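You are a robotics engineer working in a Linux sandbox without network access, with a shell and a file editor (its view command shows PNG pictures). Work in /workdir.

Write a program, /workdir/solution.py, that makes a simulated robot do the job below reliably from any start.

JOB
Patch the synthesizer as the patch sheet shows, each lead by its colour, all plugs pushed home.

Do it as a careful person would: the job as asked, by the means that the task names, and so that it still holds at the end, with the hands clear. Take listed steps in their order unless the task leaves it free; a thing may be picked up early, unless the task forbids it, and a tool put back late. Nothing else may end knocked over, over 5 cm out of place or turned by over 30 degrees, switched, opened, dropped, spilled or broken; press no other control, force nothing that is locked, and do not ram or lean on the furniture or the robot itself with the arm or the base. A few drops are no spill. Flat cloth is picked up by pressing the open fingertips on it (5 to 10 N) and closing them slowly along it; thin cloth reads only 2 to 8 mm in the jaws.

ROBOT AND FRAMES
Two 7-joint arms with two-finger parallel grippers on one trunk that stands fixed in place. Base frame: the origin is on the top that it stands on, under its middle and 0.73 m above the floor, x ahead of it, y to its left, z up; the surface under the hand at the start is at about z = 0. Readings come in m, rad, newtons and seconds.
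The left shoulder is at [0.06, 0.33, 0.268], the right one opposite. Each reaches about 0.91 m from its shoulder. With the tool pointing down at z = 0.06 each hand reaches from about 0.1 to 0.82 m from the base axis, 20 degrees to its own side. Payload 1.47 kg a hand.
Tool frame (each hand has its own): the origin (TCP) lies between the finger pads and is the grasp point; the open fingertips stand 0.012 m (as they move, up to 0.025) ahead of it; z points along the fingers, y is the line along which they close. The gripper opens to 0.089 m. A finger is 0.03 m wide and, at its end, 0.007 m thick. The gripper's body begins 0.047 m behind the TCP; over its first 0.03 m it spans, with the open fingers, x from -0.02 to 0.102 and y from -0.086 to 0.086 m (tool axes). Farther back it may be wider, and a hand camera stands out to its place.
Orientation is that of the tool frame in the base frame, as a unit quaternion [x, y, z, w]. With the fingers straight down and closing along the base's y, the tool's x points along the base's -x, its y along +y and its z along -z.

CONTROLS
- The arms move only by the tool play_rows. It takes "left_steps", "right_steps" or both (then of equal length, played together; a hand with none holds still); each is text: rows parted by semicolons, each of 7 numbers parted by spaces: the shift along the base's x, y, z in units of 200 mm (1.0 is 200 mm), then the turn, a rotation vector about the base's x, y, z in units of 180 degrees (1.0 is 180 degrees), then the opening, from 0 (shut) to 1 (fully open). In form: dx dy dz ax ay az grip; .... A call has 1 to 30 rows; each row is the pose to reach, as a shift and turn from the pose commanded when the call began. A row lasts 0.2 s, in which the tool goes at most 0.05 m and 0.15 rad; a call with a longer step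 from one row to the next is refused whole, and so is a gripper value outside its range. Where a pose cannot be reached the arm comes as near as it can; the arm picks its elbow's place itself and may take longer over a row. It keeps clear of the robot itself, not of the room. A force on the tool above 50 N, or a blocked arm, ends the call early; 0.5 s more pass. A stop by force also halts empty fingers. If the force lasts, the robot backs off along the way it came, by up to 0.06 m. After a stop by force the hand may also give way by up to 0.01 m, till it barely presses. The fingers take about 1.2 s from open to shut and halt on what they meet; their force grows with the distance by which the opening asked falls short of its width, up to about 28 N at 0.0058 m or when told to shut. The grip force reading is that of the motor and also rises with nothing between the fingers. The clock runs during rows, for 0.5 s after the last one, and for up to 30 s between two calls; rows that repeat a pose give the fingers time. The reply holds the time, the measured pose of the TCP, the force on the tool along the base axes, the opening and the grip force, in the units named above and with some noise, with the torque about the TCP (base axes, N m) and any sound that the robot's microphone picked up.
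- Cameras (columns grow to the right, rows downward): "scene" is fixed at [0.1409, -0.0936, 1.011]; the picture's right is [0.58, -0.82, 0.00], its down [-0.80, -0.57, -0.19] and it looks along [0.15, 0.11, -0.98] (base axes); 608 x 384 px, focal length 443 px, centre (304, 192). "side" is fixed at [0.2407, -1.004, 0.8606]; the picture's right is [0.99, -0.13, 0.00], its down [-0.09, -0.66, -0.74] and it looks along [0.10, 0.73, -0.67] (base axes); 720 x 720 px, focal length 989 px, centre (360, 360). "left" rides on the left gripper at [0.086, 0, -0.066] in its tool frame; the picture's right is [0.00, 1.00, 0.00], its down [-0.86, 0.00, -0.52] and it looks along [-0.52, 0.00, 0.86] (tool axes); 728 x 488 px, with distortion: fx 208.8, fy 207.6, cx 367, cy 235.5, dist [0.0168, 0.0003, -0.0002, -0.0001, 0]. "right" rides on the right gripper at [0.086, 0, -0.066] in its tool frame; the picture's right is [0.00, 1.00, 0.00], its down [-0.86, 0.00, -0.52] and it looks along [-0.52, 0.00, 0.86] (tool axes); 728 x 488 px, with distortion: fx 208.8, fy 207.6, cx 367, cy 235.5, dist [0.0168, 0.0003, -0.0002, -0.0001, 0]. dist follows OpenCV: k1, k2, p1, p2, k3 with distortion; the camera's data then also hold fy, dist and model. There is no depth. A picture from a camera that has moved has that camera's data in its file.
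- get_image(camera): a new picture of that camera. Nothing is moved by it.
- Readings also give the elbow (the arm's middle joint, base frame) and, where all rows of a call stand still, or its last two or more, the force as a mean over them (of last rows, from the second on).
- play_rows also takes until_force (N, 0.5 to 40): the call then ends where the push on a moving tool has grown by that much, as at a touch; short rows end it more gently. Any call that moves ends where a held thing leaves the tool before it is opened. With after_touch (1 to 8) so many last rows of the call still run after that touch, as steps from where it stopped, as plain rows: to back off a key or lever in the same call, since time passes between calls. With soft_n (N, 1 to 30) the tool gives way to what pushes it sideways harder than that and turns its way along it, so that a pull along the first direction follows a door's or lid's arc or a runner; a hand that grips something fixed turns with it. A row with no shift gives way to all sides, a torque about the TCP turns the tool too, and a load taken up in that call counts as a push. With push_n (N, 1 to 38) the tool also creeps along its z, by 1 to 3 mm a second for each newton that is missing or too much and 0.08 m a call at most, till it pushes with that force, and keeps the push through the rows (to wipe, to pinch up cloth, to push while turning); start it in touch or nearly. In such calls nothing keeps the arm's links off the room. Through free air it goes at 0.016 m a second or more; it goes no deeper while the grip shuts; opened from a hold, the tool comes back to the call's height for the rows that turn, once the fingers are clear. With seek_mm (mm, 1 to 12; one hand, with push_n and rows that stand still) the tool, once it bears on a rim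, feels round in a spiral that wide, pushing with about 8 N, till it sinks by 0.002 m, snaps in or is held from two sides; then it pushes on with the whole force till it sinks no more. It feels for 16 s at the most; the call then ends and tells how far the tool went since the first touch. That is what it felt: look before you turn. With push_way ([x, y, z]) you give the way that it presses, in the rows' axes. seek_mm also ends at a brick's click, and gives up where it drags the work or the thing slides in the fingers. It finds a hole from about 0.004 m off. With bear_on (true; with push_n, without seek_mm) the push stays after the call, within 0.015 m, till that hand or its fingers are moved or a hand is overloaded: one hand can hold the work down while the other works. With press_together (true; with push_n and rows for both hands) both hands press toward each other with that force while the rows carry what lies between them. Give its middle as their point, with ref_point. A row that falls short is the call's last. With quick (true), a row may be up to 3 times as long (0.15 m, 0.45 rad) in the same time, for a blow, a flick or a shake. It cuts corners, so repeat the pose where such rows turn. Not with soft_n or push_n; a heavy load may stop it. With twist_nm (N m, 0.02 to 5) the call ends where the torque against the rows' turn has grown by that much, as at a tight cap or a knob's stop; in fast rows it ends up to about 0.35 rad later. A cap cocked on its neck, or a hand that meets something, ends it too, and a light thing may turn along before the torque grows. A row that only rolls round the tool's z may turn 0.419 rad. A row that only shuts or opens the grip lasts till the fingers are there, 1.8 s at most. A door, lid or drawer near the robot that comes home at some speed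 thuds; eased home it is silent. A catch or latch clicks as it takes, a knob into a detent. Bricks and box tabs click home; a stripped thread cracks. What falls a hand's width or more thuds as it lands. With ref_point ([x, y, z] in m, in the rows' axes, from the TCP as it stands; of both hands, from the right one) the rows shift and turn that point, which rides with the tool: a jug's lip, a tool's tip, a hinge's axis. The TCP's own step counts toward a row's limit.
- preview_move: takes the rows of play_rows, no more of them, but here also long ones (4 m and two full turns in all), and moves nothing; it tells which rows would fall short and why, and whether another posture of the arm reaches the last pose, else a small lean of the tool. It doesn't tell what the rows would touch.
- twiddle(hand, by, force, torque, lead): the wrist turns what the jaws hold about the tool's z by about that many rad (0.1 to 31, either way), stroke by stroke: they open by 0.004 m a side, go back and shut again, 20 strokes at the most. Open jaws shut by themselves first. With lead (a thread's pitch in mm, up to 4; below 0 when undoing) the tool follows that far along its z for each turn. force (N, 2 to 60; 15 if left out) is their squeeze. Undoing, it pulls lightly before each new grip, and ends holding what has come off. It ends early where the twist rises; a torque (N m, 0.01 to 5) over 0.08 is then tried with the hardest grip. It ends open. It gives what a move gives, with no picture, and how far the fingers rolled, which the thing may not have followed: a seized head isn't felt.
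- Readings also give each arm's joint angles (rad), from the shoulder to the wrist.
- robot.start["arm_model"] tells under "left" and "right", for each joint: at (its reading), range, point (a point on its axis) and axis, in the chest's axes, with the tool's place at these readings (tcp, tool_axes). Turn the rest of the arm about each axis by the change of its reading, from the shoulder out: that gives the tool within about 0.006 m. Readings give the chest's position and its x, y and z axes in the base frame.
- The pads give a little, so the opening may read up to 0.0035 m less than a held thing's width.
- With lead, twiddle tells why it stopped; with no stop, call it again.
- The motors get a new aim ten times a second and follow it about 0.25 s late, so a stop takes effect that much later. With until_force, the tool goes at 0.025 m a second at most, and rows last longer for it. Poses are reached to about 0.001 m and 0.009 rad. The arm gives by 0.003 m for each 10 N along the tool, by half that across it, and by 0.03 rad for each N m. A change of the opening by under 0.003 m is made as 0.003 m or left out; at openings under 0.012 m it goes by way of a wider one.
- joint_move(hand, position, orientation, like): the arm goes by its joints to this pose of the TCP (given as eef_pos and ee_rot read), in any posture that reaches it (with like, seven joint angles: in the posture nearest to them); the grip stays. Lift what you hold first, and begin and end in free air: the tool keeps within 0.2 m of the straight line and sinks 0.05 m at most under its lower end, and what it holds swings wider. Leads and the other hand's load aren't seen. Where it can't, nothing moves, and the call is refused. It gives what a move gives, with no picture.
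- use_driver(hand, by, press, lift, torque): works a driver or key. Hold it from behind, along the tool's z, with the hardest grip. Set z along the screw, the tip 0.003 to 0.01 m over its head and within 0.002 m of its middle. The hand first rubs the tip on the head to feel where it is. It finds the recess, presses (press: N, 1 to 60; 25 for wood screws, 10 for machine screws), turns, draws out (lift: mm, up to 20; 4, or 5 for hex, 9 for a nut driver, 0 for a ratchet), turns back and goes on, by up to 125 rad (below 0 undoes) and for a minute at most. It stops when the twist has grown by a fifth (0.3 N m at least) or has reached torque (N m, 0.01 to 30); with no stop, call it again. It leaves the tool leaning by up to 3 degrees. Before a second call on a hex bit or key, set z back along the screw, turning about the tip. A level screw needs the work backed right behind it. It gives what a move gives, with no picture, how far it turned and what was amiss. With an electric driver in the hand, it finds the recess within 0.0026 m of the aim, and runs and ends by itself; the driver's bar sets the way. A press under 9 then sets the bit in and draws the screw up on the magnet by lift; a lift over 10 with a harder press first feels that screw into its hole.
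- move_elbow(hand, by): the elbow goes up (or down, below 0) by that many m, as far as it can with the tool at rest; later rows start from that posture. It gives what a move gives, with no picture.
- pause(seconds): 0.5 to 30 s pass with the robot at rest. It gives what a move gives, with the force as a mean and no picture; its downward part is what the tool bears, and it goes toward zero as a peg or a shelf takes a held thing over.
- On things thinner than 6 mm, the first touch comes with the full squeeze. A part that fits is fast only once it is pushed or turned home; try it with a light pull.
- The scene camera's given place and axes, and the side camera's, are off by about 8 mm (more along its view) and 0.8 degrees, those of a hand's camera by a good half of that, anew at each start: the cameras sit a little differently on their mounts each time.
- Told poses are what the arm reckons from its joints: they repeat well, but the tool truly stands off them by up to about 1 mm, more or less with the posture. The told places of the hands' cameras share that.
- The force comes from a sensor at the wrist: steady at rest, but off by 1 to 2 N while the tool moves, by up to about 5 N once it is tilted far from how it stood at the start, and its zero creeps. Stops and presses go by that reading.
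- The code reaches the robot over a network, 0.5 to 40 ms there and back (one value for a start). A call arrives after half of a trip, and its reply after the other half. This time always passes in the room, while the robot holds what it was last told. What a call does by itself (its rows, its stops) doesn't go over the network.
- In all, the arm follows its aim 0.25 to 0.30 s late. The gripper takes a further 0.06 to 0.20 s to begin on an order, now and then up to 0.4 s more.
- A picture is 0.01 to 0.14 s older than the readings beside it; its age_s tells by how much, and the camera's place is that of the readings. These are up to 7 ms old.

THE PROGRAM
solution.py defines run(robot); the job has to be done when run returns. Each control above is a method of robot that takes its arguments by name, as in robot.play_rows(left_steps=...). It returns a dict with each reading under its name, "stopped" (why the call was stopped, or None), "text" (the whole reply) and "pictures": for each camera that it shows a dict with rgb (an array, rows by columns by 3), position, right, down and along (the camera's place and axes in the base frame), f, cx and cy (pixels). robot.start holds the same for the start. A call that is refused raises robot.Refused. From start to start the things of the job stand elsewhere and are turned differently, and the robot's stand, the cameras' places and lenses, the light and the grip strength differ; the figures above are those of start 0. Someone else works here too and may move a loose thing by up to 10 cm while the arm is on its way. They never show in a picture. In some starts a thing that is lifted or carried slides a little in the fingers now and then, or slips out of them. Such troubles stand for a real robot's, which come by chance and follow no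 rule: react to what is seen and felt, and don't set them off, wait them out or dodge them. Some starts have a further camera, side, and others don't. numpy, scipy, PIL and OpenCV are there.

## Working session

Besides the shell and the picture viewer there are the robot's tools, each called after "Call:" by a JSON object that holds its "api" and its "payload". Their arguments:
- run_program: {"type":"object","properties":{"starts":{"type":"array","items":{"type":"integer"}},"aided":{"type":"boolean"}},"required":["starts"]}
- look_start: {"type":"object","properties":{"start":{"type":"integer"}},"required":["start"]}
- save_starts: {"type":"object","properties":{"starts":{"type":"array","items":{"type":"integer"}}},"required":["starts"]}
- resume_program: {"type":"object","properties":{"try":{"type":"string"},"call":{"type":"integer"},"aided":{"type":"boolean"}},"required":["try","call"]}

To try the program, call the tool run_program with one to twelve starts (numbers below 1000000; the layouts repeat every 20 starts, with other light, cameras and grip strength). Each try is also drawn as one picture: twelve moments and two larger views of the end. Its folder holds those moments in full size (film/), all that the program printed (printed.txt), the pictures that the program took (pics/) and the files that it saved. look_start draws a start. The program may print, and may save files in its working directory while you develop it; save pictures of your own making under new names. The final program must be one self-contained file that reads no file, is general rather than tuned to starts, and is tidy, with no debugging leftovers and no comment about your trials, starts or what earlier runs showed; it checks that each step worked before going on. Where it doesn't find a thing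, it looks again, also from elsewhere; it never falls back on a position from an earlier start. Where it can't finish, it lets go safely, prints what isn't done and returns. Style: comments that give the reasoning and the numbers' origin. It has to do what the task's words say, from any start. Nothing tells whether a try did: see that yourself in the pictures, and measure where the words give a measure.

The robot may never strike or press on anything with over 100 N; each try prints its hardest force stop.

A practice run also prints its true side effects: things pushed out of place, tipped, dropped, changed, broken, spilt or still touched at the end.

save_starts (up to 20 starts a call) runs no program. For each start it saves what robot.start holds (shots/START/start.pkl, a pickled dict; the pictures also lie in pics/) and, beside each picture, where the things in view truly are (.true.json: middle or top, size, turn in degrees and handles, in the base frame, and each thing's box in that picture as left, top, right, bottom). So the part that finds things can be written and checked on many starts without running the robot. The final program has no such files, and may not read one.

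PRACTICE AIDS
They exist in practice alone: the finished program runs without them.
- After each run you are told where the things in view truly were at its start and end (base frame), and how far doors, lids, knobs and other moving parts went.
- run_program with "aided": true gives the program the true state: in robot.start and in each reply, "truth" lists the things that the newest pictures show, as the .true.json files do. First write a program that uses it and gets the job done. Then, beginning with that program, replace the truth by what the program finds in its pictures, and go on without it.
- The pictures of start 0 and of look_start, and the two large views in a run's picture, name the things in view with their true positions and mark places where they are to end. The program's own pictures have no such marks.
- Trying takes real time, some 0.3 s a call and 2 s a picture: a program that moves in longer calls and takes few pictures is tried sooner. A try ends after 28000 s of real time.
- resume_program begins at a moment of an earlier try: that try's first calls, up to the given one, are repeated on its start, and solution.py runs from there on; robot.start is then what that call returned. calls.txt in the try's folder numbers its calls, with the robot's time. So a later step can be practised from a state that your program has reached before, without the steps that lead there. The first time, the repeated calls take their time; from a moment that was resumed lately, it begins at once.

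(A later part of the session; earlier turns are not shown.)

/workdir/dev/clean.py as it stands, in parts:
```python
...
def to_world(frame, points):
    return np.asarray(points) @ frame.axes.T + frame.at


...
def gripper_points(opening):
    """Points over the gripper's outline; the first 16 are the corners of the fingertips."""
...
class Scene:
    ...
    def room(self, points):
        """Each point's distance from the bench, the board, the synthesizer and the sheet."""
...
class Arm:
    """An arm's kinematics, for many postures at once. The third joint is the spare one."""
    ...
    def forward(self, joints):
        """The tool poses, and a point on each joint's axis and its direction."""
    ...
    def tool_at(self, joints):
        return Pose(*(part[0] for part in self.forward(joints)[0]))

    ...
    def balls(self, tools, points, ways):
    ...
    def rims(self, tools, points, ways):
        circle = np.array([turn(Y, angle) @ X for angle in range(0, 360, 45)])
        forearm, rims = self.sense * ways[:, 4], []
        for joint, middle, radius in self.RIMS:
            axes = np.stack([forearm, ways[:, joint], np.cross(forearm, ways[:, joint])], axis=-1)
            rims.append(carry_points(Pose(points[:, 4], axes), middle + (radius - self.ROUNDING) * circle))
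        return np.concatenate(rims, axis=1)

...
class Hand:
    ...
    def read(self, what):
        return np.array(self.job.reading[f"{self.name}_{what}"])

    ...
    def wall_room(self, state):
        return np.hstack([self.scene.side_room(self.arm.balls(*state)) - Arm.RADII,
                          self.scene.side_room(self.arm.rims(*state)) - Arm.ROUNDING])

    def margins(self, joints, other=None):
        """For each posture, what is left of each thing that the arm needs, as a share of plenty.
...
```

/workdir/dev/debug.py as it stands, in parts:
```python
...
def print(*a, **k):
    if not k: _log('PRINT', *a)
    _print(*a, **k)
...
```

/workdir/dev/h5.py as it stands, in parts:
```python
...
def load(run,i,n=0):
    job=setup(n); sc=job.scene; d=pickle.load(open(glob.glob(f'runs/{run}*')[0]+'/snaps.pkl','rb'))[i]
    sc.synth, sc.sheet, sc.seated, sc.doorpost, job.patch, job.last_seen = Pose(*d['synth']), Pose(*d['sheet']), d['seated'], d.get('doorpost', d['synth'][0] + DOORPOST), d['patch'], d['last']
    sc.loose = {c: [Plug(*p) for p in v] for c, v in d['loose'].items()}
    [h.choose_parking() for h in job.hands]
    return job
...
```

Call:
{"api": "run_program", "payload": {"starts": [42,46,50,40]}}

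```text
start 42: the program ran to its end; ended at 1539 s after 776 calls; force stops 0; side effects: none; picture: runs/024_start42/film.png
truly, at the start (base frame, m): yellow synthesizer lead middle [0.414, -0.296, 0.013]; yellow synthesizer plug middle [0.273, -0.274, 0.017], turned -90.0 degrees; yellow synthesizer plug middle [0.274, -0.318, 0.017], turned -90.0 degrees; green synthesizer lead middle [0.41, 0.229, 0.013]; green synthesizer plug middle [0.269, 0.251, 0.017], turned -90.0 degrees; green synthesizer plug middle [0.27, 0.207, 0.017], turned -90.0 degrees; red synthesizer lead middle [0.415, -0.39, 0.013]; red synthesizer plug middle [0.274, -0.369, 0.017], turned -90.0 degrees; red synthesizer plug middle [0.274, -0.413, 0.017], turned -90.0 degrees; blue synthesizer lead middle [0.411, 0.135, 0.013]; blue synthesizer plug middle [0.27, 0.156, 0.017], turned -90.0 degrees; blue synthesizer plug middle [0.27, 0.112, 0.017], turned -90.0 degrees; desktop synthesizer middle [0.368, -0.081, 0.045], turned -90.0 degrees; synthesizer kit board middle [0.368, -0.081, 0.005], turned -90.0 degrees; patch sheet middle [0.649, -0.054, 0.133], turned -90.0 degrees
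truly, at the end (base frame, m): yellow synthesizer lead middle [0.381, -0.11, 0.136]; yellow synthesizer plug middle [0.363, -0.005, 0.076], turned -128.0 degrees; yellow synthesizer plug middle [0.309, -0.206, 0.076], turned -142.0 degrees; green synthesizer lead middle [0.335, -0.148, 0.212]; green synthesizer plug middle [0.364, -0.205, 0.076], turned 55.0 degrees; green synthesizer plug middle [0.308, -0.106, 0.076], turned -112.0 degrees; red synthesizer lead middle [0.375, -0.017, 0.117]; red synthesizer plug middle [0.363, -0.106, 0.076], turned 104.0 degrees; red synthesizer plug middle [0.308, 0.044, 0.076], turned -32.0 degrees; blue synthesizer lead middle [0.348, -0.062, 0.12]; blue synthesizer plug middle [0.362, 0.044, 0.076], turned -161.0 degrees; blue synthesizer plug middle [0.308, -0.056, 0.076], turned -107.0 degrees
All four leads are patched.

start 46: the program ran to its end; ended at 1368 s after 713 calls; force stops 0; side effects: none; picture: runs/024_start46/film.png
truly, at the start (base frame, m): yellow synthesizer lead middle [0.412, -0.227, 0.013]; yellow synthesizer plug middle [0.272, -0.205, 0.017], turned -90.0 degrees; yellow synthesizer plug middle [0.272, -0.249, 0.017], turned -90.0 degrees; green synthesizer lead middle [0.409, 0.298, 0.013]; green synthesizer plug middle [0.268, 0.32, 0.017], turned -90.0 degrees; green synthesizer plug middle [0.268, 0.276, 0.017], turned -90.0 degrees; red synthesizer lead middle [0.413, -0.321, 0.013]; red synthesizer plug middle [0.272, -0.3, 0.017], turned -90.0 degrees; red synthesizer plug middle [0.273, -0.344, 0.017], turned -90.0 degrees; blue synthesizer lead middle [0.409, 0.204, 0.013]; blue synthesizer plug middle [0.269, 0.225, 0.017], turned -90.0 degrees; blue synthesizer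 plug middle [0.269, 0.181, 0.017], turned -90.0 degrees; desktop synthesizer middle [0.366, -0.012, 0.045], turned -90.0 degrees; synthesizer kit board middle [0.366, -0.012, 0.005], turned -90.0 degrees; patch sheet middle [0.645, -0.023, 0.133], turned -90.0 degrees
truly, at the end (base frame, m): yellow synthesizer lead middle [0.352, -0.011, 0.125]; yellow synthesizer plug middle [0.361, 0.064, 0.076], turned -122.0 degrees; yellow synthesizer plug middle [0.307, -0.137, 0.076], turned -121.0 degrees; green synthesizer lead middle [0.34, -0.113, 0.129]; green synthesizer plug middle [0.363, -0.137, 0.076], turned -151.0 degrees; green synthesizer plug middle [0.307, -0.037, 0.076], turned -77.0 degrees; red synthesizer lead middle [0.393, 0.051, 0.103]; red synthesizer plug middle [0.362, -0.037, 0.076], turned -81.0 degrees; red synthesizer plug middle [0.306, 0.113, 0.076], turned 13.0 degrees; blue synthesizer lead middle [0.392, 0.069, 0.102]; blue synthesizer plug middle [0.307, 0.013, 0.076], turned -90.0 degrees; blue synthesizer plug middle [0.361, 0.113, 0.076], turned 4.0 degrees
All four leads are patched.

start 50: the program ran to its end; ended at 1608 s after 804 calls; force stops 1, the hardest at 50 N; side effects: none; picture: runs/024_start50/film.png
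truly, at the start (base frame, m): yellow synthesizer lead middle [0.364, -0.238, 0.013]; yellow synthesizer plug middle [0.224, -0.216, 0.017], turned -90.0 degrees; yellow synthesizer plug middle [0.224, -0.26, 0.017], turned -90.0 degrees; green synthesizer lead middle [0.364, 0.287, 0.013]; green synthesizer plug middle [0.223, 0.309, 0.017], turned -90.0 degrees; green synthesizer plug middle [0.223, 0.265, 0.017], turned -90.0 degrees; red synthesizer lead middle [0.364, -0.333, 0.013]; red synthesizer plug middle [0.224, -0.311, 0.017], turned -90.0 degrees; red synthesizer plug middle [0.224, -0.355, 0.017], turned -90.0 degrees; blue synthesizer lead middle [0.364, 0.192, 0.013]; blue synthesizer plug middle [0.223, 0.214, 0.017], turned -90.0 degrees; blue synthesizer plug middle [0.223, 0.17, 0.017], turned -90.0 degrees; patch sheet middle [0.595, -0.023, 0.133], turned -90.0 degrees; desktop synthesizer middle [0.32, -0.023, 0.045], turned -90.0 degrees; synthesizer kit board middle [0.32, -0.023, 0.005], turned -90.0 degrees
truly, at the end (base frame, m): yellow synthesizer lead middle [0.341, -0.061, 0.133]; yellow synthesizer plug middle [0.315, 0.052, 0.076], turned 110.0 degrees; yellow synthesizer plug middle [0.26, -0.148, 0.076], turned -121.0 degrees; green synthesizer lead middle [0.354, -0.094, 0.118]; green synthesizer plug middle [0.315, -0.148, 0.076], turned -147.0 degrees; green synthesizer plug middle [0.26, -0.048, 0.076], turned -22.0 degrees; red synthesizer lead middle [0.341, 0.058, 0.144]; red synthesizer plug middle [0.315, -0.048, 0.076], turned -79.0 degrees; red synthesizer plug middle [0.26, 0.102, 0.076], turned 22.0 degrees; blue synthesizer lead middle [0.336, 0.014, 0.119]; blue synthesizer plug middle [0.315, 0.102, 0.076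], turned 114.0 degrees; blue synthesizer plug middle [0.26, 0.002, 0.076], turned -42.0 degrees
Trouble: the left arm was stopped: stopped in row 1 (left hand): the arm was blocked (forearm on something outside); the commanded pose is now the measured one.
Trouble: the left arm was stopped: stopped (left hand): the force on the tool passed its limit at 50 N (the readings are from after the stop); the commanded pose is now the measured one.
All four leads are patched.

start 40: the program ran to its end; ended at 1563 s after 801 calls; force stops 0; side effects: none; picture: runs/024_start40/film.png
truly, at the start (base frame, m): yellow synthesizer lead middle [0.414, -0.238, 0.013]; yellow synthesizer plug middle [0.274, -0.216, 0.017], turned -90.0 degrees; yellow synthesizer plug middle [0.274, -0.26, 0.017], turned -90.0 degrees; green synthesizer lead middle [0.414, 0.287, 0.013]; green synthesizer plug middle [0.274, 0.309, 0.017], turned -90.0 degrees; green synthesizer plug middle [0.274, 0.265, 0.017], turned -90.0 degrees; red synthesizer lead middle [0.414, -0.333, 0.013]; red synthesizer plug middle [0.274, -0.311, 0.017], turned -90.0 degrees; red synthesizer plug middle [0.274, -0.355, 0.017], turned -90.0 degrees; blue synthesizer lead middle [0.414, 0.192, 0.013]; blue synthesizer plug middle [0.274, 0.214, 0.017], turned -90.0 degrees; blue synthesizer plug middle [0.274, 0.17, 0.017], turned -90.0 degrees; desktop synthesizer middle [0.369, -0.023, 0.045], turned -90.0 degrees; synthesizer kit board middle [0.369, -0.023, 0.005], turned -90.0 degrees; patch sheet middle [0.65, -0.046, 0.133], turned -91.0 degrees
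truly, at the end (base frame, m): yellow synthesizer lead middle [0.392, -0.064, 0.133]; yellow synthesizer plug middle [0.365, 0.052, 0.076], turned 122.0 degrees; yellow synthesizer plug middle [0.31, -0.148, 0.076], turned -123.0 degrees; green synthesizer lead middle [0.4, -0.119, 0.122]; green synthesizer plug middle [0.365, -0.148, 0.076], turned -137.0 degrees; green synthesizer plug middle [0.31, -0.048, 0.076], turned -37.0 degrees; red synthesizer lead middle [0.394, 0.048, 0.126]; red synthesizer plug middle [0.365, -0.048, 0.076], turned -97.0 degrees; red synthesizer plug middle [0.31, 0.102, 0.076], turned 23.0 degrees; blue synthesizer lead middle [0.405, 0.031, 0.128]; blue synthesizer plug middle [0.31, 0.002, 0.076], turned -95.0 degrees; blue synthesizer plug middle [0.365, 0.102, 0.076], turned -11.0 degrees
A cord has tugged at the hand.
The left hand is held back on its way up.
The left hand is held back on its way up.
The left hand is held back on its way up.
The left hand is held back on its way up.
All four leads are patched.
```

```bash
cd /workdir && ./sm 024
```

```text
== 024_start40
0@64 red d-r OUT3 s ssnap 
1@161 red g-r regrip IN0 s x push_home snap 
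2@345 green d-l IN3 s ssnap 
3@462 green g-l regrip OUT5 s x push_home snap 
4@658 blue d-l IN2 s ssnap 
5@775 blue g-l draw_out 
6@842 blue g-l regrip OUT0 s ssnap 
7@1008 yellow d-r IN5 s ssnap 
8@1130 yellow g-l draw_out "A cord has tugged at the hand." 
9@1199 yellow g-l draw_out "The left hand is held back on its way up." "The left hand is held back on its way up." "The left hand is held back on its way up." "The left hand is held back on its way up." 
10@1328 yellow g-l regrip OUT1 s x push_home snap inspect "All four leads are patched." END 
== 024_start42
0@86 red d-r OUT3 s x push_home snap 
1@218 red g-r regrip IN0 s x push_home snap 
2@402 green d-r IN3 s ssnap 
3@518 green g-l regrip OUT5 s ssnap 
4@694 blue d-r OUT0 s x push_home snap 
5@831 blue g-l draw_out 
6@895 blue g-l regrip IN2 s x push_home snap 
7@1117 yellow d-r IN5 s ssnap 
8@1229 yellow g-r draw_out 
9@1310 yellow g-r regrip OUT1 s x push_home snap inspect "All four leads are patched." END 
== 024_start46
0@77 red d-r OUT3 s ssnap 
1@172 red g-r regrip IN0 s x push_home snap 
2@356 green d-l IN3 s ssnap 
3@484 green g-l regrip OUT5 s x push_home snap 
4@691 blue d-l IN2 s ssnap 
5@810 blue g-l regrip OUT0 s ssnap 
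6@973 yellow d-r IN5 s ssnap 
7@1076 yellow g-l draw_out 
8@1153 yellow g-l regrip OUT1 s ssnap inspect "All four leads are patched." END 
== 024_start50
0@77 red d-r OUT3 s ssnap 
1@185 red g-r regrip IN0 s ssnap 
2@361 green d-l IN3 s x push_home snap 
3@501 green g-l regrip OUT5 s ssnap 
4@665 blue d-l the left forearm leant on something, up to 55 N t782 the arm was blocked (forearm on something outside) "Trouble: the left arm was stopped: stopped in row 1 (left hand): the arm was blocked (forearm on somethi" lay_down 
5@829 blue d-l OUT0 s x push_home snap 
6@989 blue g-l regrip IN2 s ssnap 
7@1166 yellow d-r IN5 s ssnap 
8@1289 yellow g-l draw_out 
9@1359 yellow  t1362 the force on the tool passed its limit at 50 N (the readings are from after the stop) "Trouble: the left arm was stopped: stopped (left hand): the force on the tool passed its limit at 50 N (" 
10@1362 yellow g-l regrip OUT1 s x push_home snap inspect "All four leads are patched." END 
```

```bash
cd /workdir && ./sg 024_start50 4 '' 230 | tail -62
```

```text
joint l #314 t700 [0.5206, 0.2521, 0.3022] q [-0.05 -0. 0.09 1.84 0.26 1.38 1.3 ] dq0.09 F [0.3, -1.8, 0.2] w 0.0355 
joint l #315 t702 [0.4861, 0.2283, 0.2641] q [-0.02 0.11 0.08 1.81 0.31 1.54 2.2 ] dq0.08 F [0.1, -1.7, 0.6] w 0.0355 
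joint l #316 t703 [0.4655, 0.2166, 0.2487] q [0. 0.17 0.06 1.79 0.35 1.64 2.7 ] dq0.06 F [0.0, -1.9, 0.3] w 0.0355 
view 46 left [0.423 0.284 0.331]
<- fit_plug 0.1s ([44, 45, 46], 'blue', 'c[0.2263 0.1704 0.0155] ax[-1. -0.002 -0.02 ]', [[1.0, 1.0], [1.0, 1.0], [1.0, 0.99]])
<- fit_plug 0.1s ([44, 45, 46], 'blue', 'c[0.225 0.2125 0.0155] ax[-1. -0.023 -0.004]', [[1.0, 0.99], [1.0, 1.0], [1.0, 0.99]])
<- find_loose 12.5s ['c[0.2263 0.1704 0.0165] ax[-1. -0.002 -0. ]', 'c[0.225 0.2125 0.0165] ax[-1. -0.023 -0. ]']
TRUTH []
joint l #317 t705 [0.4661, 0.2165, 0.3222] q [0. 0.15 0.06 1.61 0.36 1.83 2.76] dq0.06 F [0.2, -1.7, 0.3] w 0.0355 
joint l #318 t707 [0.4992, 0.2368, 0.339] q [-0.03 0.05 0.08 1.66 0.29 1.63 1.86] F [0.3, -1.9, -0.2] w 0.0355 
joint l #319 t708 [0.528, 0.2589, 0.37] q [-0.04 -0.06 0.07 1.73 0.24 1.43 0.97] dq0.04 F [0.1, -1.7, 0.0] w 0.0355 
joint l #320 t710 [0.5515, 0.2814, 0.4129] q [-0. -0.17 0.03 1.79 0.17 1.23 0.08] F [-0.5, -1.3, 0.3] w 0.0355 
joint l #321 t712 [0.5655, 0.3028, 0.4668] q [ 0.01 -0.27 0.01 1.85 0.1 1.03 -0.81] F [0.1, -1.4, -0.3] w 0.0355 
joint l #322 t714 [0.5675, 0.3207, 0.5294] q [ 0.02 -0.37 -0.01 1.9 0.03 0.84 -1.69] F [0.0, -0.7, -0.7] w 0.0355 
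joint l #323 t715 [0.5604, 0.3295, 0.5726] q [-0. -0.45 0. 1.95 0. 0.7 -2.3 ] F [0.1, -1.1, -0.5] w 0.0355 
choose_direct
<- choose_direct 27.4s ('left c[0.225 0.2125 0.0165] ax[-1. -0.023 -0. ] open 0.023 cost 1.37 held [-0.0083 -0. 0.0235] [0.64 0. 0.77] q [-0. 0.29 0.3 2.44 0.19 1.26 -2.93]', ('IN', 2))
take blue
play_ l #324 t743 [0.5605, 0.3296, 0.5725] q [-0. -0.45 0. 1.95 0. 0.7 -2.3 ] F [0.2, -0.6, -0.6] w 0.0228 
joint l #325 t745 [0.4457, 0.2508, 0.3527] q [ 0.01 -0.34 0.12 2.03 0.12 1.39 -2.58] dq0.04 F [0.2, -0.9, 0.2] w 0.0228 
joint l #326 t746 [0.2467, 0.2125, 0.3132] q [-0.01 -0.21 0.26 2.1 0.27 2.09 -2.87] dq0.05 F [-0.3, -0.6, 0.4] w 0.0228 
joint l #327 t748 [0.2466, 0.2131, 0.1987] q [ 0.01 -0.1 0.27 2.33 0.25 1.76 -2.92] F [-0.6, -0.8, 0.8] w 0.0228 
joint l #328 t749 [0.2461, 0.213, 0.1529] q [ 0.02 -0.01 0.28 2.39 0.24 1.61 -2.93] F [-0.4, -0.4, 0.7] w 0.0228 
play_ l #329 t754 [0.2472, 0.2129, 0.0683] q [ 0.03 0.2 0.27 2.44 0.21 1.35 -2.94] F [-0.3, -0.6, 0.7] w 0.0228 4 
view 47 left [0.244 0.215 0.183]
<- fit_plug 0.2s ([47], 'blue', 'c[0.2236 0.2129 0.0165] ax[-1. -0.017 0. ]', [[1.0, 0.98]])
play_ l #330 t756 [0.2459, 0.2133, 0.058] q [ 0.03 0.23 0.27 2.44 0.21 1.32 -2.94] F [-0.2, -0.3, 0.5] w 0.0228 3 
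play_ l #331 t759 [0.2459, 0.2134, 0.0366] q [ 0.03 0.29 0.27 2.44 0.19 1.25 -2.94] F [0.0, -0.7, 1.2] w 0.0228 3 [r13 TOUCH']
play_ l #332 t760 [0.2458, 0.2137, 0.0376] q [ 0.03 0.29 0.27 2.44 0.2 1.26 -2.94] F [-0.3, -0.7, 0.6] w 0.0228 
play_ l #333 t762 [0.2458, 0.2137, 0.0376] q [ 0.03 0.29 0.27 2.44 0.2 1.26 -2.94] F [-0.3, -0.7, 0.6] w 0.0151 
<- take 12.2s c[0.225 0.2133 0.0165] ax[-1. -0.023 -0. ]
TRUTH []
insert blue ('IN', 2)
bring blue ('IN', 2) True
play_ l #334 t768 [0.2281, 0.1945, 0.0942] q [ 0.06 -0.04 0.33 2.57 0.29 1.32 -2.96] F [-0.3, -0.8, -0.1] w 0.0151 3.5 
play_ l #335 t771 [0.1981, 0.1581, 0.1163] q [ 0.21 -0.44 0.41 2.76 0.47 1.22 -2.98] F [-0.1, -0.7, -0.2] w 0.0151 3.5 
play_ l #336 t775 [0.185, 0.0847, 0.1145] q [ 0.53 -0.8 0.73 2.97 0.71 0.77 -2.84] F [-0.1, -1.1, -0.5] w 0.0151 3.5 
play_ l #337 t779 [0.2151, 0.0388, 0.1531] q [ 0.52 -0.86 0.92 2.96 0.67 0.49 -2.79] F [0.2, -1.2, 0.0] w 0.0151 3.5 
joint l #338 t780 [0.2154, 0.0387, 0.1529] q [ 0.74 -0.72 0.59 2.99 0.15 0.4 -2.44] F [0.4, -1.3, -0.2] w 0.0151 
NOTE t782 ['the left forearm leant on something, up to 55 N', 
play_ l #339 t782 [0.2169, 0.0396, 0.1533] q [ 0.81 -0.7 0.47 3. -0.04 0.4 -2.31] F [0.2, -1.0, -0.5] w 0.0151 3.5 ['the left forearm leant on something, up to 55 N', 
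<- bring TROUBLE the left arm was stopped: stopped in row 1 (left hand): the arm was blocked (forearm on something outside); the commanded pose is now the measured one 
<- insert TROUBLE the left arm was stopped: stopped in row 1 (left hand): the arm was blocked (forearm on something outside); the commanded pose is now the measured one []
<- plug_in TROUBLE the left arm was stopped: stopped in row 1 (left hand): the arm was blocked (forearm on something outside); the commanded pose is now the measured one 
PRINT Trouble: the left arm was stopped: stopped in row 1 (left hand): the arm was blocked (forearm on something outside); the commanded pose is now the measured one.
let_go blue
let_go blue
lay_down blue
play_ l #340 t786 [0.2166, 0.0396, 0.2379] q [ 0.89 -0.87 0.34 2.84 -0.04 0.73 -2.4 ] F [0.0, -1.7, -0.3] w 0.0151 3.5 [
joint l #341 t788 [0.2171, 0.0396, 0.2383] q [ 0.66 -0.95 0.56 2.83 0.27 0.75 -2.63] dq0.06 F [-0.4, -1.7, -0.4] w 0.0151 [
play_ l #342 t792 [0.2327, 0.1005, 0.27] q [ 0.59 -0.85 0.25 2.62 0.24 1.21 -2.77] F [0.0, -1.1, -0.4] w 0.0151 3.5 [
play_ l #343 t796 [0.2594, 0.1785, 0.2915] q [ 0.48 -0.5 -0.02 2.31 0.18 1.68 -2.86] F [-0.1, -0.9, -0.1] w 0.0151 3.5 [
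joint l #344 t797 [0.2602, 0.1783, 0.292] q [ 0.14 -0.51 0.25 2.3 0.27 1.71 -2.99] dq0.06 F [-0.7, -0.4, 0.1] w 0.0151 [
play_ l #345 t802 [0.2923, 0.2573, 0.2812] q [ 0.04 -0.07 0.12 2.05 0.14 2.02 -2.99] F [-0.4, -0.5, 0.1] w 0.0151 3.5 [
play_ l #346 t806 [0.2926, 0.257, 0.1822] q [ 0.04 0.04 0.13 2.22 0.13 1.73 -3. ] F [-0.6, -0.6, 0.6] w 0.0151 3.5 [
play_ l #347 t811 [0.2926, 0.2569, 0.0817] q [ 0.05 0.25 0.13 2.3 0.11 1.45 -3.01] F [-0.7, 0.0, 0.4] w 0.0151 3.5 [
play_ l #348 t813 [0.2927, 0.2573, 0.0568] q [ 0.04 0.31 0.13 2.3 0.11 1.39 -3.02] F [-0.7, -0.3, 0.7] w 0.0151 3.5 [
play_ l #349 t815 [0.2934, 0.2573, 0.0482] q [ 0.04 0.34 0.13 2.3 0.1 1.36 -3.02] F [-0.2, -0.2, 1.2] w 0.0151 3 [
play_ l #350 t816 [0.2934, 0.2573, 0.0481] q [ 0.04 0.34 0.13 2.3 0.1 1.36 -3.02] F [-0.6, -0.2, 0.6] w 0.0276 [
play_ l #351 t821 [0.2931, 0.2576, 0.1445] q [ 0.03 0.11 0.14 2.26 0.12 1.63 -3.02] F [-0.5, -0.2, 0.6] w 0.0276 3 [
play_ l #352 t825 [0.2931, 0.2569, 0.2404] q [ 0.02 -0.03 0.14 2.13 0.14 1.91 -3. ] F [-0.6, -0.5, 0.7] w 0.0276 3 [
play_ l #353 t829 [0.2934, 0.2573, 0.3131] q [ 0.02 -0.07 0.13 1.97 0.14 2.12 -2.98] F [-0.8, -0.3, 0.5] w 0.0276 3 [
```

```bash
cd /workdir && ./sg 024_start50 8 '' 230 | tail -22; ./sg 024_start50 9 '' 260 | head -20
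```

```text
joint l #583 t1320 [0.3885, -0.1194, 0.3846] q [0.7 0.06 0.23 1.61 0.02 1.21 0.38] dq0.23 F [0.3, -1.7, 0.3] w 0.0228 [
joint l #584 t1322 [0.2326, -0.1979, 0.3232] q [1.18 0.23 0.06 1.49 0.04 1.37 1.26] dq0.06 F [0.3, -1.0, -0.2] w 0.0228 [
joint l #585 t1323 [0.1949, -0.2064, 0.311] q [1.23 0.26 0.08 1.47 0.04 1.41 1.46] dq0.08 F [-0.2, -0.7, -0.5] w 0.0228 [
joint l #586 t1324 [0.1952, -0.207, 0.1974] q [1.27 0.31 0.03 1.73 0.05 1.11 1.44] F [0.1, -1.3, -0.1] w 0.0228 [
joint l #587 t1325 [0.195, -0.2072, 0.151] q [1.27 0.36 0.04 1.8 0.05 0.99 1.43] dq0.04 F [0.3, -0.6, -0.2] w 0.0228 [
play_ l #588 t1330 [0.1953, -0.2062, 0.066] q [1.26 0.49 0.04 1.88 0.05 0.79 1.42] F [0.4, -1.1, 0.0] w 0.0228 4 [
view 76 left [ 0.288 -0.193 0.132]
<- fit_plug 0.0s ([76], 'yellow', 'c[ 0.2237 -0.2034 0.017 ] ax[-0.978 -0.146 -0.152]', [[1.0, 0.96]])
play_ l #589 t1332 [0.1954, -0.2068, 0.0554] q [1.26 0.5 0.05 1.89 0.06 0.75 1.42] F [0.0, -0.9, -0.2] w 0.0228 3 [
play_ l #590 t1336 [0.1951, -0.2068, 0.0354] q [1.26 0.54 0.05 1.89 0.05 0.71 1.41] F [0.2, -0.7, 0.5] w 0.0228 3 [
play_ l #591 t1336 [0.1951, -0.2067, 0.0364] q [1.26 0.54 0.05 1.89 0.06 0.71 1.41] F [0.1, -0.9, -0.1] w 0.0228 [
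play_ l #592 t1338 [0.1955, -0.2068, 0.0365] q [1.26 0.54 0.05 1.89 0.05 0.71 1.42] F [-0.1, -0.9, 0.2] w 0.0065 [
<- take 8.4s c[ 0.2247 -0.2023 0.017 ] ax[-0.976 -0.155 -0.151]
TRUTH []
draw_out yellow
play_ l #593 t1342 [0.1949, -0.2567, 0.0576] q [1.29 0.64 0.05 1.65 0.04 0.85 1.46] F [0.0, -0.6, -0.7] w 0.0065 3.5 [
play_ l #594 t1345 [0.1951, -0.2568, 0.0364] q [1.29 0.68 0.05 1.66 0.04 0.81 1.46] F [0.1, -1.0, 0.0] w 0.0065 3 [
play_ l #595 t1346 [0.1951, -0.2567, 0.0363] q [1.29 0.68 0.05 1.66 0.04 0.81 1.46] F [0.1, -0.8, -0.7] w 0.0199 [
play_ l #596 t1351 [0.1949, -0.2569, 0.1363] q [1.28 0.53 0.06 1.59 0.04 1.02 1.47] F [0.3, -0.8, -0.1] w 0.0199 3 [
play_ l #597 t1356 [0.1952, -0.2563, 0.2359] q [1.27 0.45 0.07 1.42 0.03 1.27 1.48] F [0.1, -0.9, -0.4] w 0.0199 3 [
play_ l #598 t1359 [0.1951, -0.2569, 0.3113] q [1.27 0.46 0.07 1.18 0.03 1.49 1.49] F [-0.1, -0.9, -0.4] w 0.0199 3 [
TRUTH []
SNAP 9 clock 1359.4
plug_in yellow
joint l #599 t1361 [0.596, -0.0918, 0.4] q [ 0.7 0.42 0.1 1.17 -0.41 1.16 0.8 ] F [0.7, 0.0, -0.4] w 0.0199 [
NOTE t1362 [
joint l #600 t1362 [0.6645, -0.019, 0.4292] q [ 0.57 0.41 0.1 1.17 -0.52 1.07 0.65] dq0.14 F [-2.4, 0.0, 0.1] w 0.0199 [
<- plug_in TROUBLE the left arm was stopped: stopped (left hand): the force on the tool passed its limit at 50 N (the readings are from after the stop); the commanded pose is now the measured one 
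PRINT Trouble: the left arm was stopped: stopped (left hand): the force on the tool passed its limit at 50 N (the readings are from after the stop); the commanded pose is now the measured one.
let_go yellow
let_go yellow
```

```bash
cd /workdir && ls runs/024_start50 runs/024_start50/film | head -40; grep -n "#600\|#599" runs/024_start50/log.txt | cut -c1-700; grep -n "#339" runs/024_start50/log.txt | cut -c1-900
```

```text
runs/024_start50:
calls.txt
film
film.png
log.txt
pics
printed.txt
snaps.pkl
solution.py
views.pkl

runs/024_start50/film:
00_0s.png
01_49s.png
02_95s.png
03_137s.png
04_232s.png
05_365s.png
06_568s.png
07_743s.png
08_920s.png
09_1077s.png
10_1330s.png
11_1608s.png
942:[ 999]     joint l #599 t1361 [0.596, -0.0918, 0.4] q [ 0.7   0.42  0.1   1.17 -0.41  1.16  0.8 ] dq0.01 F [0.7, 0.0, -0.4] w 0.0199  ['hardest press of base, trunk or arm so far: 54 N', 'stops so far: 1']
944:[ 999]     joint l #600 t1362 [0.6645, -0.019, 0.4292] q [ 0.57  0.41  0.1   1.17 -0.52  1.07  0.65] dq0.14 F [-2.4, 0.0, 0.1] w 0.0199  ['hardest press of base, trunk or arm so far: 54 N', 'stops so far: 2, the hardest at 50 N', 'stopped (left hand): the force on the tool passed its limit at 50 N (the readings are from after the stop); the commanded pose is now the measured one']
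544:[ 604]     play_ l #339 t782 [0.2169, 0.0396, 0.1533] q [ 0.81 -0.7   0.47  3.   -0.04  0.4  -2.31]  F [0.2, -1.0, -0.5] w 0.0151 3.5 ['the left forearm leant on something, up to 55 N', 'hardest press of base, trunk or arm so far: 54 N', 'stops so far: 1', 'stopped in row 1 (left hand): the arm was blocked (forearm on something outside); the commanded pose is now the measured one']
```

View /workdir/runs/024_start50/film.png

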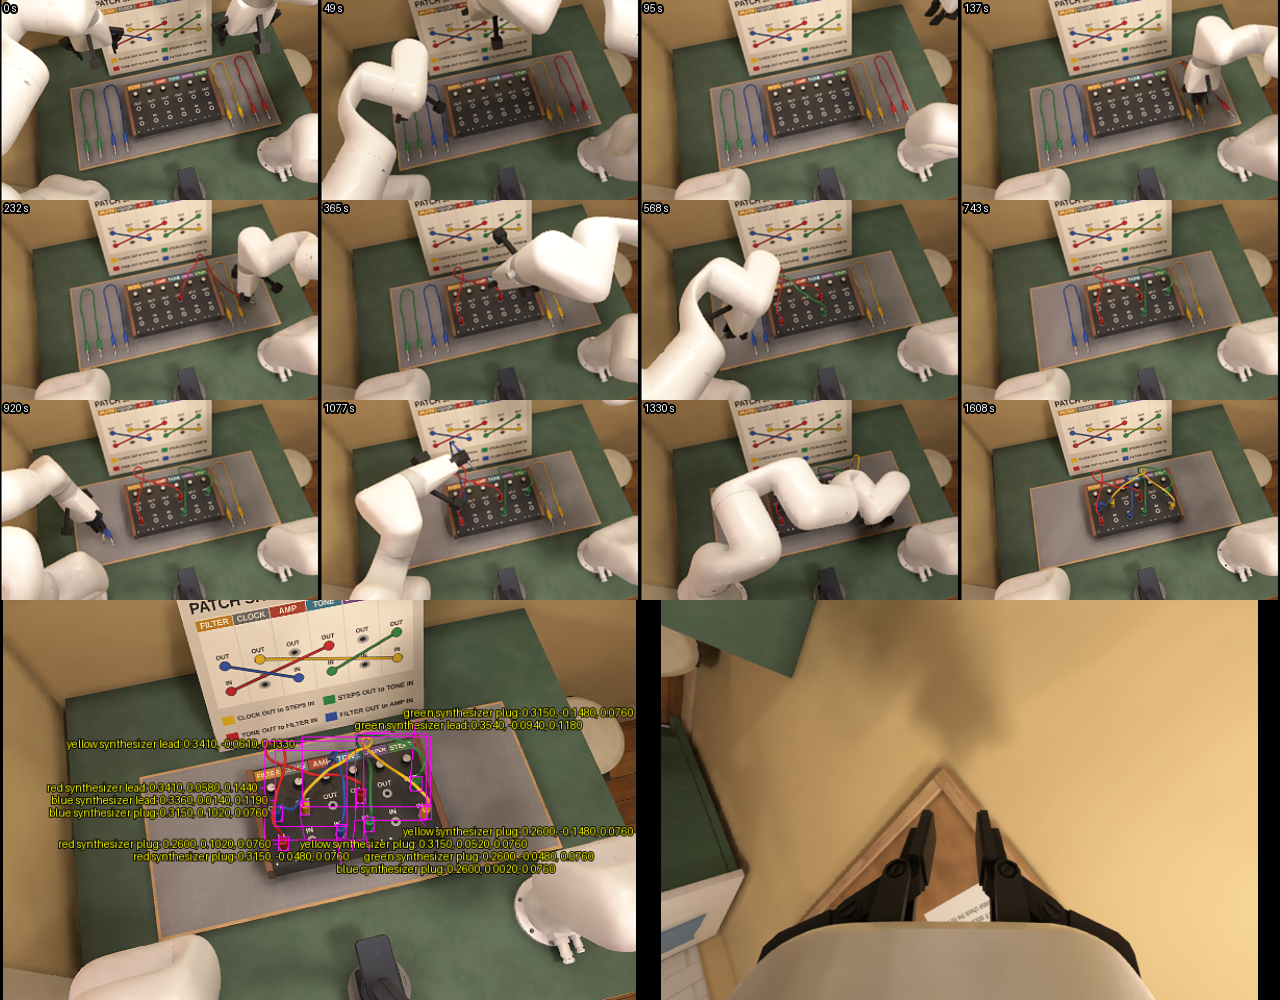

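```bash
cd /workdir && cat dev/h5.py | head -60; cat dev/rv.py | head -60; cat dev/wall.py | head -50
```

```text
exec(open('dev/t3.py').read().split("if __name__")[0])
import glob
def load(run,i,n=0):
    job=setup(n); sc=job.scene; d=pickle.load(open(glob.glob(f'runs/{run}*')[0]+'/snaps.pkl','rb'))[i]
    sc.synth, sc.sheet, sc.seated, sc.doorpost, job.patch, job.last_seen = Pose(*d['synth']), Pose(*d['sheet']), d['seated'], d.get('doorpost', d['synth'][0] + DOORPOST), d['patch'], d['last']
    sc.loose = {c: [Plug(*p) for p in v] for c, v in d['loose'].items()}
    [h.choose_parking() for h in job.hands]
    return job
def put(h,q,w=None):
    T=h.arm.forward(np.array(q,float))[0]; r=h.job.reading; r[h.name+'_joint angles']=np.array(q,float); r[h.name+'_eef_pos']=T.at[0]; r[h.name+'_ee_rot']=Rotation.from_matrix(T.axes[0]).as_quat()
    if w: r[h.name+'_gripper_width']=w
if __name__=='__main__':
    job=load('010',6); h=job.left; sc=job.scene; sc.loose['green']=[]
    put(job.right,Hand.PARKED); put(h,[0.38,-0.51,0.63,2.5,-0.52,0.58,1.74],0.015); h.held=Plug(np.array([0,0,0.0195]),Z)
    place=sc.jack(('OUT',5)); yaws=np.arange(-180,180,10)
    tools = stack([upright(h.held, place + (COLLAR - TIP) * Z, yaw) for yaw in yaws])
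    q,c=h.best_postures(tools,Hand.PARKED[None]); room=sc.hand_room(tools,0.027)
    for y,a,b,r in zip(yaws,q,c,room):
        p,k=carry_route(h,h.pose,h.joints,upright(h.held,place+HOVER*Z,y),h.held,OVER_CORDS); print(y,a.round(2),b.round(2),r.round(3),k)
import pickle,json,time,sys,glob,os
exec(open('/workdir/dev/clean.py').read())
np.set_printoptions(precision=4,suppress=True,linewidth=200)
class Run:
    def __init__(s,name):
        s.dir=glob.glob(f'/workdir/runs/{name}*')[0]; s.V=pickle.load(open(s.dir+'/views.pkl','rb'))
    def view(s,i):
        d=s.V[i]; cam=Camera(); cam.mount=d['mount']; cam.gains=d['gains']
        pic={**d['picture'],'rgb':cv2.imdecode(d['picture']['rgb'],1)}
        v=View(pic,cam,[(Pose(*p),w) for p,w in d['grippers']]); v.synth=d['synth'] and Pose(*d['synth']); v.seated=d['seated']; v.index=i; v.hand=d['hand']; return v
def crop(v,centre,half=0.06,size=480,plugs=(),colour=None,gain=1.4,cover=False):
    uv,d=v.project(centre); r=half*208/d; k=size/(2*r)
    u,w=np.meshgrid(uv[0]+(np.arange(size)-size/2)/k,uv[1]+(np.arange(size)-size/2)/k); u=u.astype(np.float32); w=w.astype(np.float32)
    src=v.rgb*gain if colour is None else np.dstack([v.mask(colour)*255]*2+[v.covered*120.]).astype(np.float32)
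    im=np.clip(cv2.remap(src,u,w,cv2.INTER_CUBIC),0,255).astype(np.uint8)
    rays=v.rays(np.c_[u.ravel(),w.ravel()].astype(float))
    for p,c in zip(plugs,((255,0,255),(0,255,255),(255,255,255))):
        o=plug_outline(v.at,rays,p.centre[None],p.axis[None])[0].reshape(size,size)
        cs,_=cv2.findContours((o<0).astype(np.uint8),cv2.RETR_LIST,cv2.CHAIN_APPROX_NONE); cv2.drawContours(im,cs,-1,c,1)
        t=(v.project(p.centre+TIP*p.axis)[0]-uv)*k+size/2; cv2.circle(im,tuple(int(a) for a in t),3,c,1)
    return im
def show(ims,n=3,name='z'):
    ims=list(ims)
    while len(ims)%n: ims.append(ims[0]*0)
    cv2.imwrite(f'/workdir/mine/{name}.png',np.vstack([np.hstack(ims[i:i+n]) for i in range(0,len(ims),n)])[...,::-1])
def full(r,idx,n=2,gain=1.2,name='z',scale=1):
    ims=[]
    for i in idx:
        im=np.clip(r.view(i).rgb*gain,0,255).astype(np.uint8)
        if scale!=1: im=cv2.resize(im,None,fx=scale,fy=scale,interpolation=cv2.INTER_AREA)
        cv2.putText(im,str(i),(5,20),0,0.6,(255,255,0),2); ims.append(im)
    show(ims,n,name)
exec(open('dev/clean.py').read()); import pickle,glob,re,json
np.set_printoptions(precision=3,suppress=True,linewidth=200)
arm=Arm(pickle.load(open('shots/12/start.pkl','rb')),'left')
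RIMS=((4,-0.3425,0.097,-0.0775,0.048),(4,-0.3425,-0.052,-0.0775,0.048),(4,-0.30,0.097,-0.04,0.048),(4,-0.26,0.097,0,0.048),(5,-0.075,0.07,0,0.039),(5,0,0.073,0,0.039),(5,0,-0.038,0,0.039))
a=np.radians(np.arange(0,360,20))
def pts(q):
    T,p,w=arm.forward(np.array(q,float)); out=[]
    for l,x,y,z,R in RIMS:
        f=-w[:,4]; h=w[:,3 if l==4 else 5]; A=np.stack([f,h,np.cross(f,h)],-1)
        out.append(carry_points(Pose(p[:,4],A),np.c_[x+(R-0.015)*np.cos(a),y+0*a,z+(R-0.015)*np.sin(a)]))
    return np.concatenate(out,1)
im=np.zeros((900,1300,3),np.uint8); k=3500
px=lambda P:np.c_[(P[:,0]+0.42)*k,(0.62-P[:,1])*k].astype(int)
C=[]
for f in sorted(glob.glob('runs/*/log.txt')):
    n=int(re.search(r'start(\d+)',f).group(1))%20
    s=np.array([t for t in json.load(open(f'shots/{n}/pics/000_scene.true.json'))['things'] if t['name']=='desktop synthesizer'][0]['centre'][:2]+[0])
    Q=[]
    for l in open(f):
        m=re.search(r'(joint|play_) l .* q \[([^]]*)\]',l)
        if not m: continue
        q=np.array(m.group(2).split(),float)
        if 'leant' in l:
            if 'blocked' in l: C.append((n,pts(q)[0]-s))
        else: Q.append(q)
    if Q:
        P=(pts(Q)-s).reshape(-1,3); P=P[P[:,1]>0.44]
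        for p in px(P): cv2.circle(im,tuple(map(int,p)),int(0.015*k),(0,90,0),-1)
for n,P in C:
    m=np.zeros(im.shape[:2],np.uint8)
    for p in px(P): cv2.circle(m,tuple(map(int,p)),int(0.015*k),1,-1)
    cv2.drawContours(im,cv2.findContours(m,cv2.RETR_EXTERNAL,cv2.CHAIN_APPROX_NONE)[0],-1,{0:(255,255,0),2:(0,0,255),6:(255,0,255),10:(0,255,255)}[n],1)
for y in np.arange(0.4,0.6,0.02): j=int((0.62-y)*k); im[j,::6]=200; cv2.putText(im,'%.2f'%y,(0,j),0,0.5,(255,255,255))
for x in np.arange(-0.4,-0.06,0.05): j=int((x+0.42)*k); im[::6,j]=200; cv2.putText(im,'%.2f'%x,(j,20),0,0.5,(255,255,255))
cv2.rectangle(im,tuple(map(int,px(np.array([[-0.253,0.5]]))[0])),tuple(map(int,px(np.array([[-0.184,0.6]]))[0])),(255,255,255),1)
cv2.imwrite('mine/z.png',im[:720])
```

```bash
cd /workdir && cat > dev/k1.py <<'E'
exec(open('dev/h5.py').read().split("if __name__")[0])
job=load('024_start50',4,10); h=job.left; sc=job.scene
print(sc.synth.at, sc.doorpost, sc.sheet.at)
for q in ([0.53,-0.8,0.73,2.97,0.71,0.77,-2.84],[0.52,-0.86,0.92,2.96,0.67,0.49,-2.79],[0.74,-0.72,0.59,2.99,0.15,0.4,-2.44],[0.81,-0.7,0.47,3.,-0.04,0.4,-2.31]):
    q=np.array(q); st=h.arm.forward(q)
    print('wall',h.wall_room(st).min().round(3), h.wall_room(st).argmin(),'margins',h.margins(q[None]).round(2))
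print(h.arm.balls(*st)[0].round(3))
print((sc.room(h.arm.balls(*st))-Arm.RADII).round(3))
print(h.arm.rims(*st)[0].round(3)[::2])
q=np.array([ 0.57,0.41,0.1,1.17,-0.52,1.07,0.65]); T=h.arm.tool_at(q); P=to_world(T,gripper_points(0.02)); i=P[:,0].argmax(); print(T.at,P[i],gripper_points(0.02)[i], P[i]-sc.synth.at)
E
python3 dev/k1.py
```

```text
Traceback (most recent call last):
  File "/workdir/dev/k1.py", line 1, in <module>
    exec(open('dev/h5.py').read().split("if __name__")[0])
    ~~~~^^^^^^^^^^^^^^^^^^^^^^^^^^^^^^^^^^^^^^^^^^^^^^^^^^
  File "<string>", line 1
    exec(open('dev/t3.py').read().split("
                                        ^
SyntaxError: unterminated string literal (detected at line 1)
```

```bash
cd /workdir && ls shots/10/pics shots/2/pics; python3 - <<'E'
import cv2,numpy as np,glob
fs=sorted(glob.glob('/workdir/shots/*/pics/000_side.png'))
print(fs)
E
```

```text
shots/10/pics:
000_left.json
000_left.png
000_left.true.json
000_right.json
000_right.png
000_right.true.json
000_scene.json
000_scene.png
000_scene.true.json
000_side.json
000_side.png
000_side.true.json

shots/2/pics:
000_left.json
000_left.png
000_left.true.json
000_right.json
000_right.png
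000_right.true.json
000_scene.json
000_scene.png
000_scene.true.json
000_side.json
000_side.png
000_side.true.json
['/workdir/shots/0/pics/000_side.png', '/workdir/shots/1/pics/000_side.png', '/workdir/shots/10/pics/000_side.png', '/workdir/shots/1029/pics/000_side.png', '/workdir/shots/11/pics/000_side.png', '/workdir/shots/1130/pics/000_side.png', '/workdir/shots/12/pics/000_side.png', '/workdir/shots/120/pics/000_side.png', '/workdir/shots/1231/pics/000_side.png', '/workdir/shots/13/pics/000_side.png', '/workdir/shots/1332/pics/000_side.png', '/workdir/shots/14/pics/000_side.png', '/workdir/shots/1433/pics/000_side.png', '/workdir/shots/15/pics/000_side.png', '/workdir/shots/1534/pics/000_side.png', '/workdir/shots/16/pics/000_side.png', '/workdir/shots/1635/pics/000_side.png', '/workdir/shots/17/pics/000_side.png', '/workdir/shots/1736/pics/000_side.png', '/workdir/shots/18/pics/000_side.png', '/workdir/shots/1837/pics/000_side.png', '/workdir/shots/19/pics/000_side.png', '/workdir/shots/1938/pics/000_side.png', '/workdir/shots/2/pics/000_side.png', '/workdir/shots/2039/pics/000_side.png', '/workdir/shots/221/pics/000_side.png', '/workdir/shots/3/pics/000_side.png', '/workdir/shots/322/pics/000_side.png', '/workdir/shots/4/pics/000_side.png', '/workdir/shots/423/pics/000_side.png', '/workdir/shots/5/pics/000_side.png', '/workdir/shots/524/pics/000_side.png', '/workdir/shots/6/pics/000_side.png', '/workdir/shots/625/pics/000_side.png', '/workdir/shots/7/pics/000_side.png', '/workdir/shots/726/pics/000_side.png', '/workdir/shots/8/pics/000_side.png', '/workdir/shots/827/pics/000_side.png', '/workdir/shots/9/pics/000_side.png', '/workdir/shots/928/pics/000_side.png']
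```

```bash
cd /workdir && sed -i "1s/.*/exec(open('dev\/h5.py').read().rsplit('if __name__',1)[0])/" dev/k1.py && python3 dev/k1.py; python3 - <<'E'
import cv2,numpy as np
ims=[cv2.imread(f'/workdir/shots/{n}/pics/000_side.png') for n in (10,2)]
cv2.imwrite('/workdir/mine/z.png',np.hstack(ims))
E
```

```text
[ 0.32  -0.023  0.   ] [0.064 0.477 0.   ] [ 0.502 -0.025  0.   ]
wall 0.083 16 margins [[2.53 5.66 1.85 0.63 8.65 0.24 1.42]]
wall 0.094 0 margins [[2.92 6.06 1.28 0.38 7.85 0.29 0.95]]
wall 0.037 16 margins [[0.91 6.07 1.3  1.26 7.84 0.12 0.94]]
wall 0.02 16 margins [[0.28 6.07 1.35 1.35 7.92 0.06 0.95]]
[[-0.001  0.377  0.395]
 [-0.076  0.419  0.518]
 [-0.01   0.446  0.54 ]
 [ 0.034  0.342  0.536]
 [-0.019  0.32   0.519]
 [ 0.013  0.28   0.472]
 [ 0.041  0.245  0.431]
 [ 0.106  0.221  0.4  ]
 [ 0.136  0.184  0.356]
 [ 0.092  0.167  0.34 ]
 [ 0.12   0.1    0.364]
 [ 0.153  0.081  0.293]
 [ 0.189  0.059  0.214]
 [ 0.216  0.043  0.156]
 [ 0.109  0.097  0.189]]
[[0.335 0.463 0.488 0.484 0.469 0.422 0.367 0.311 0.254 0.253 0.26  0.182 0.086 0.05  0.137]]
[[0.038 0.441 0.528]
 [0.02  0.484 0.528]
 [0.008 0.479 0.573]
 [0.025 0.436 0.573]
 [0.082 0.337 0.525]
 [0.064 0.38  0.525]
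 [0.052 0.375 0.569]
 [0.069 0.331 0.569]
 [0.139 0.223 0.4  ]
 [0.127 0.255 0.4  ]
 [0.117 0.251 0.432]
 [0.129 0.219 0.432]
 [0.176 0.181 0.35 ]
 [0.164 0.213 0.35 ]
 [0.154 0.209 0.383]
 [0.166 0.177 0.382]]
[ 0.664 -0.019  0.43 ] [ 0.707 -0.024  0.551] [ 0.108 -0.013 -0.068] [ 0.387 -0.001  0.551]
```

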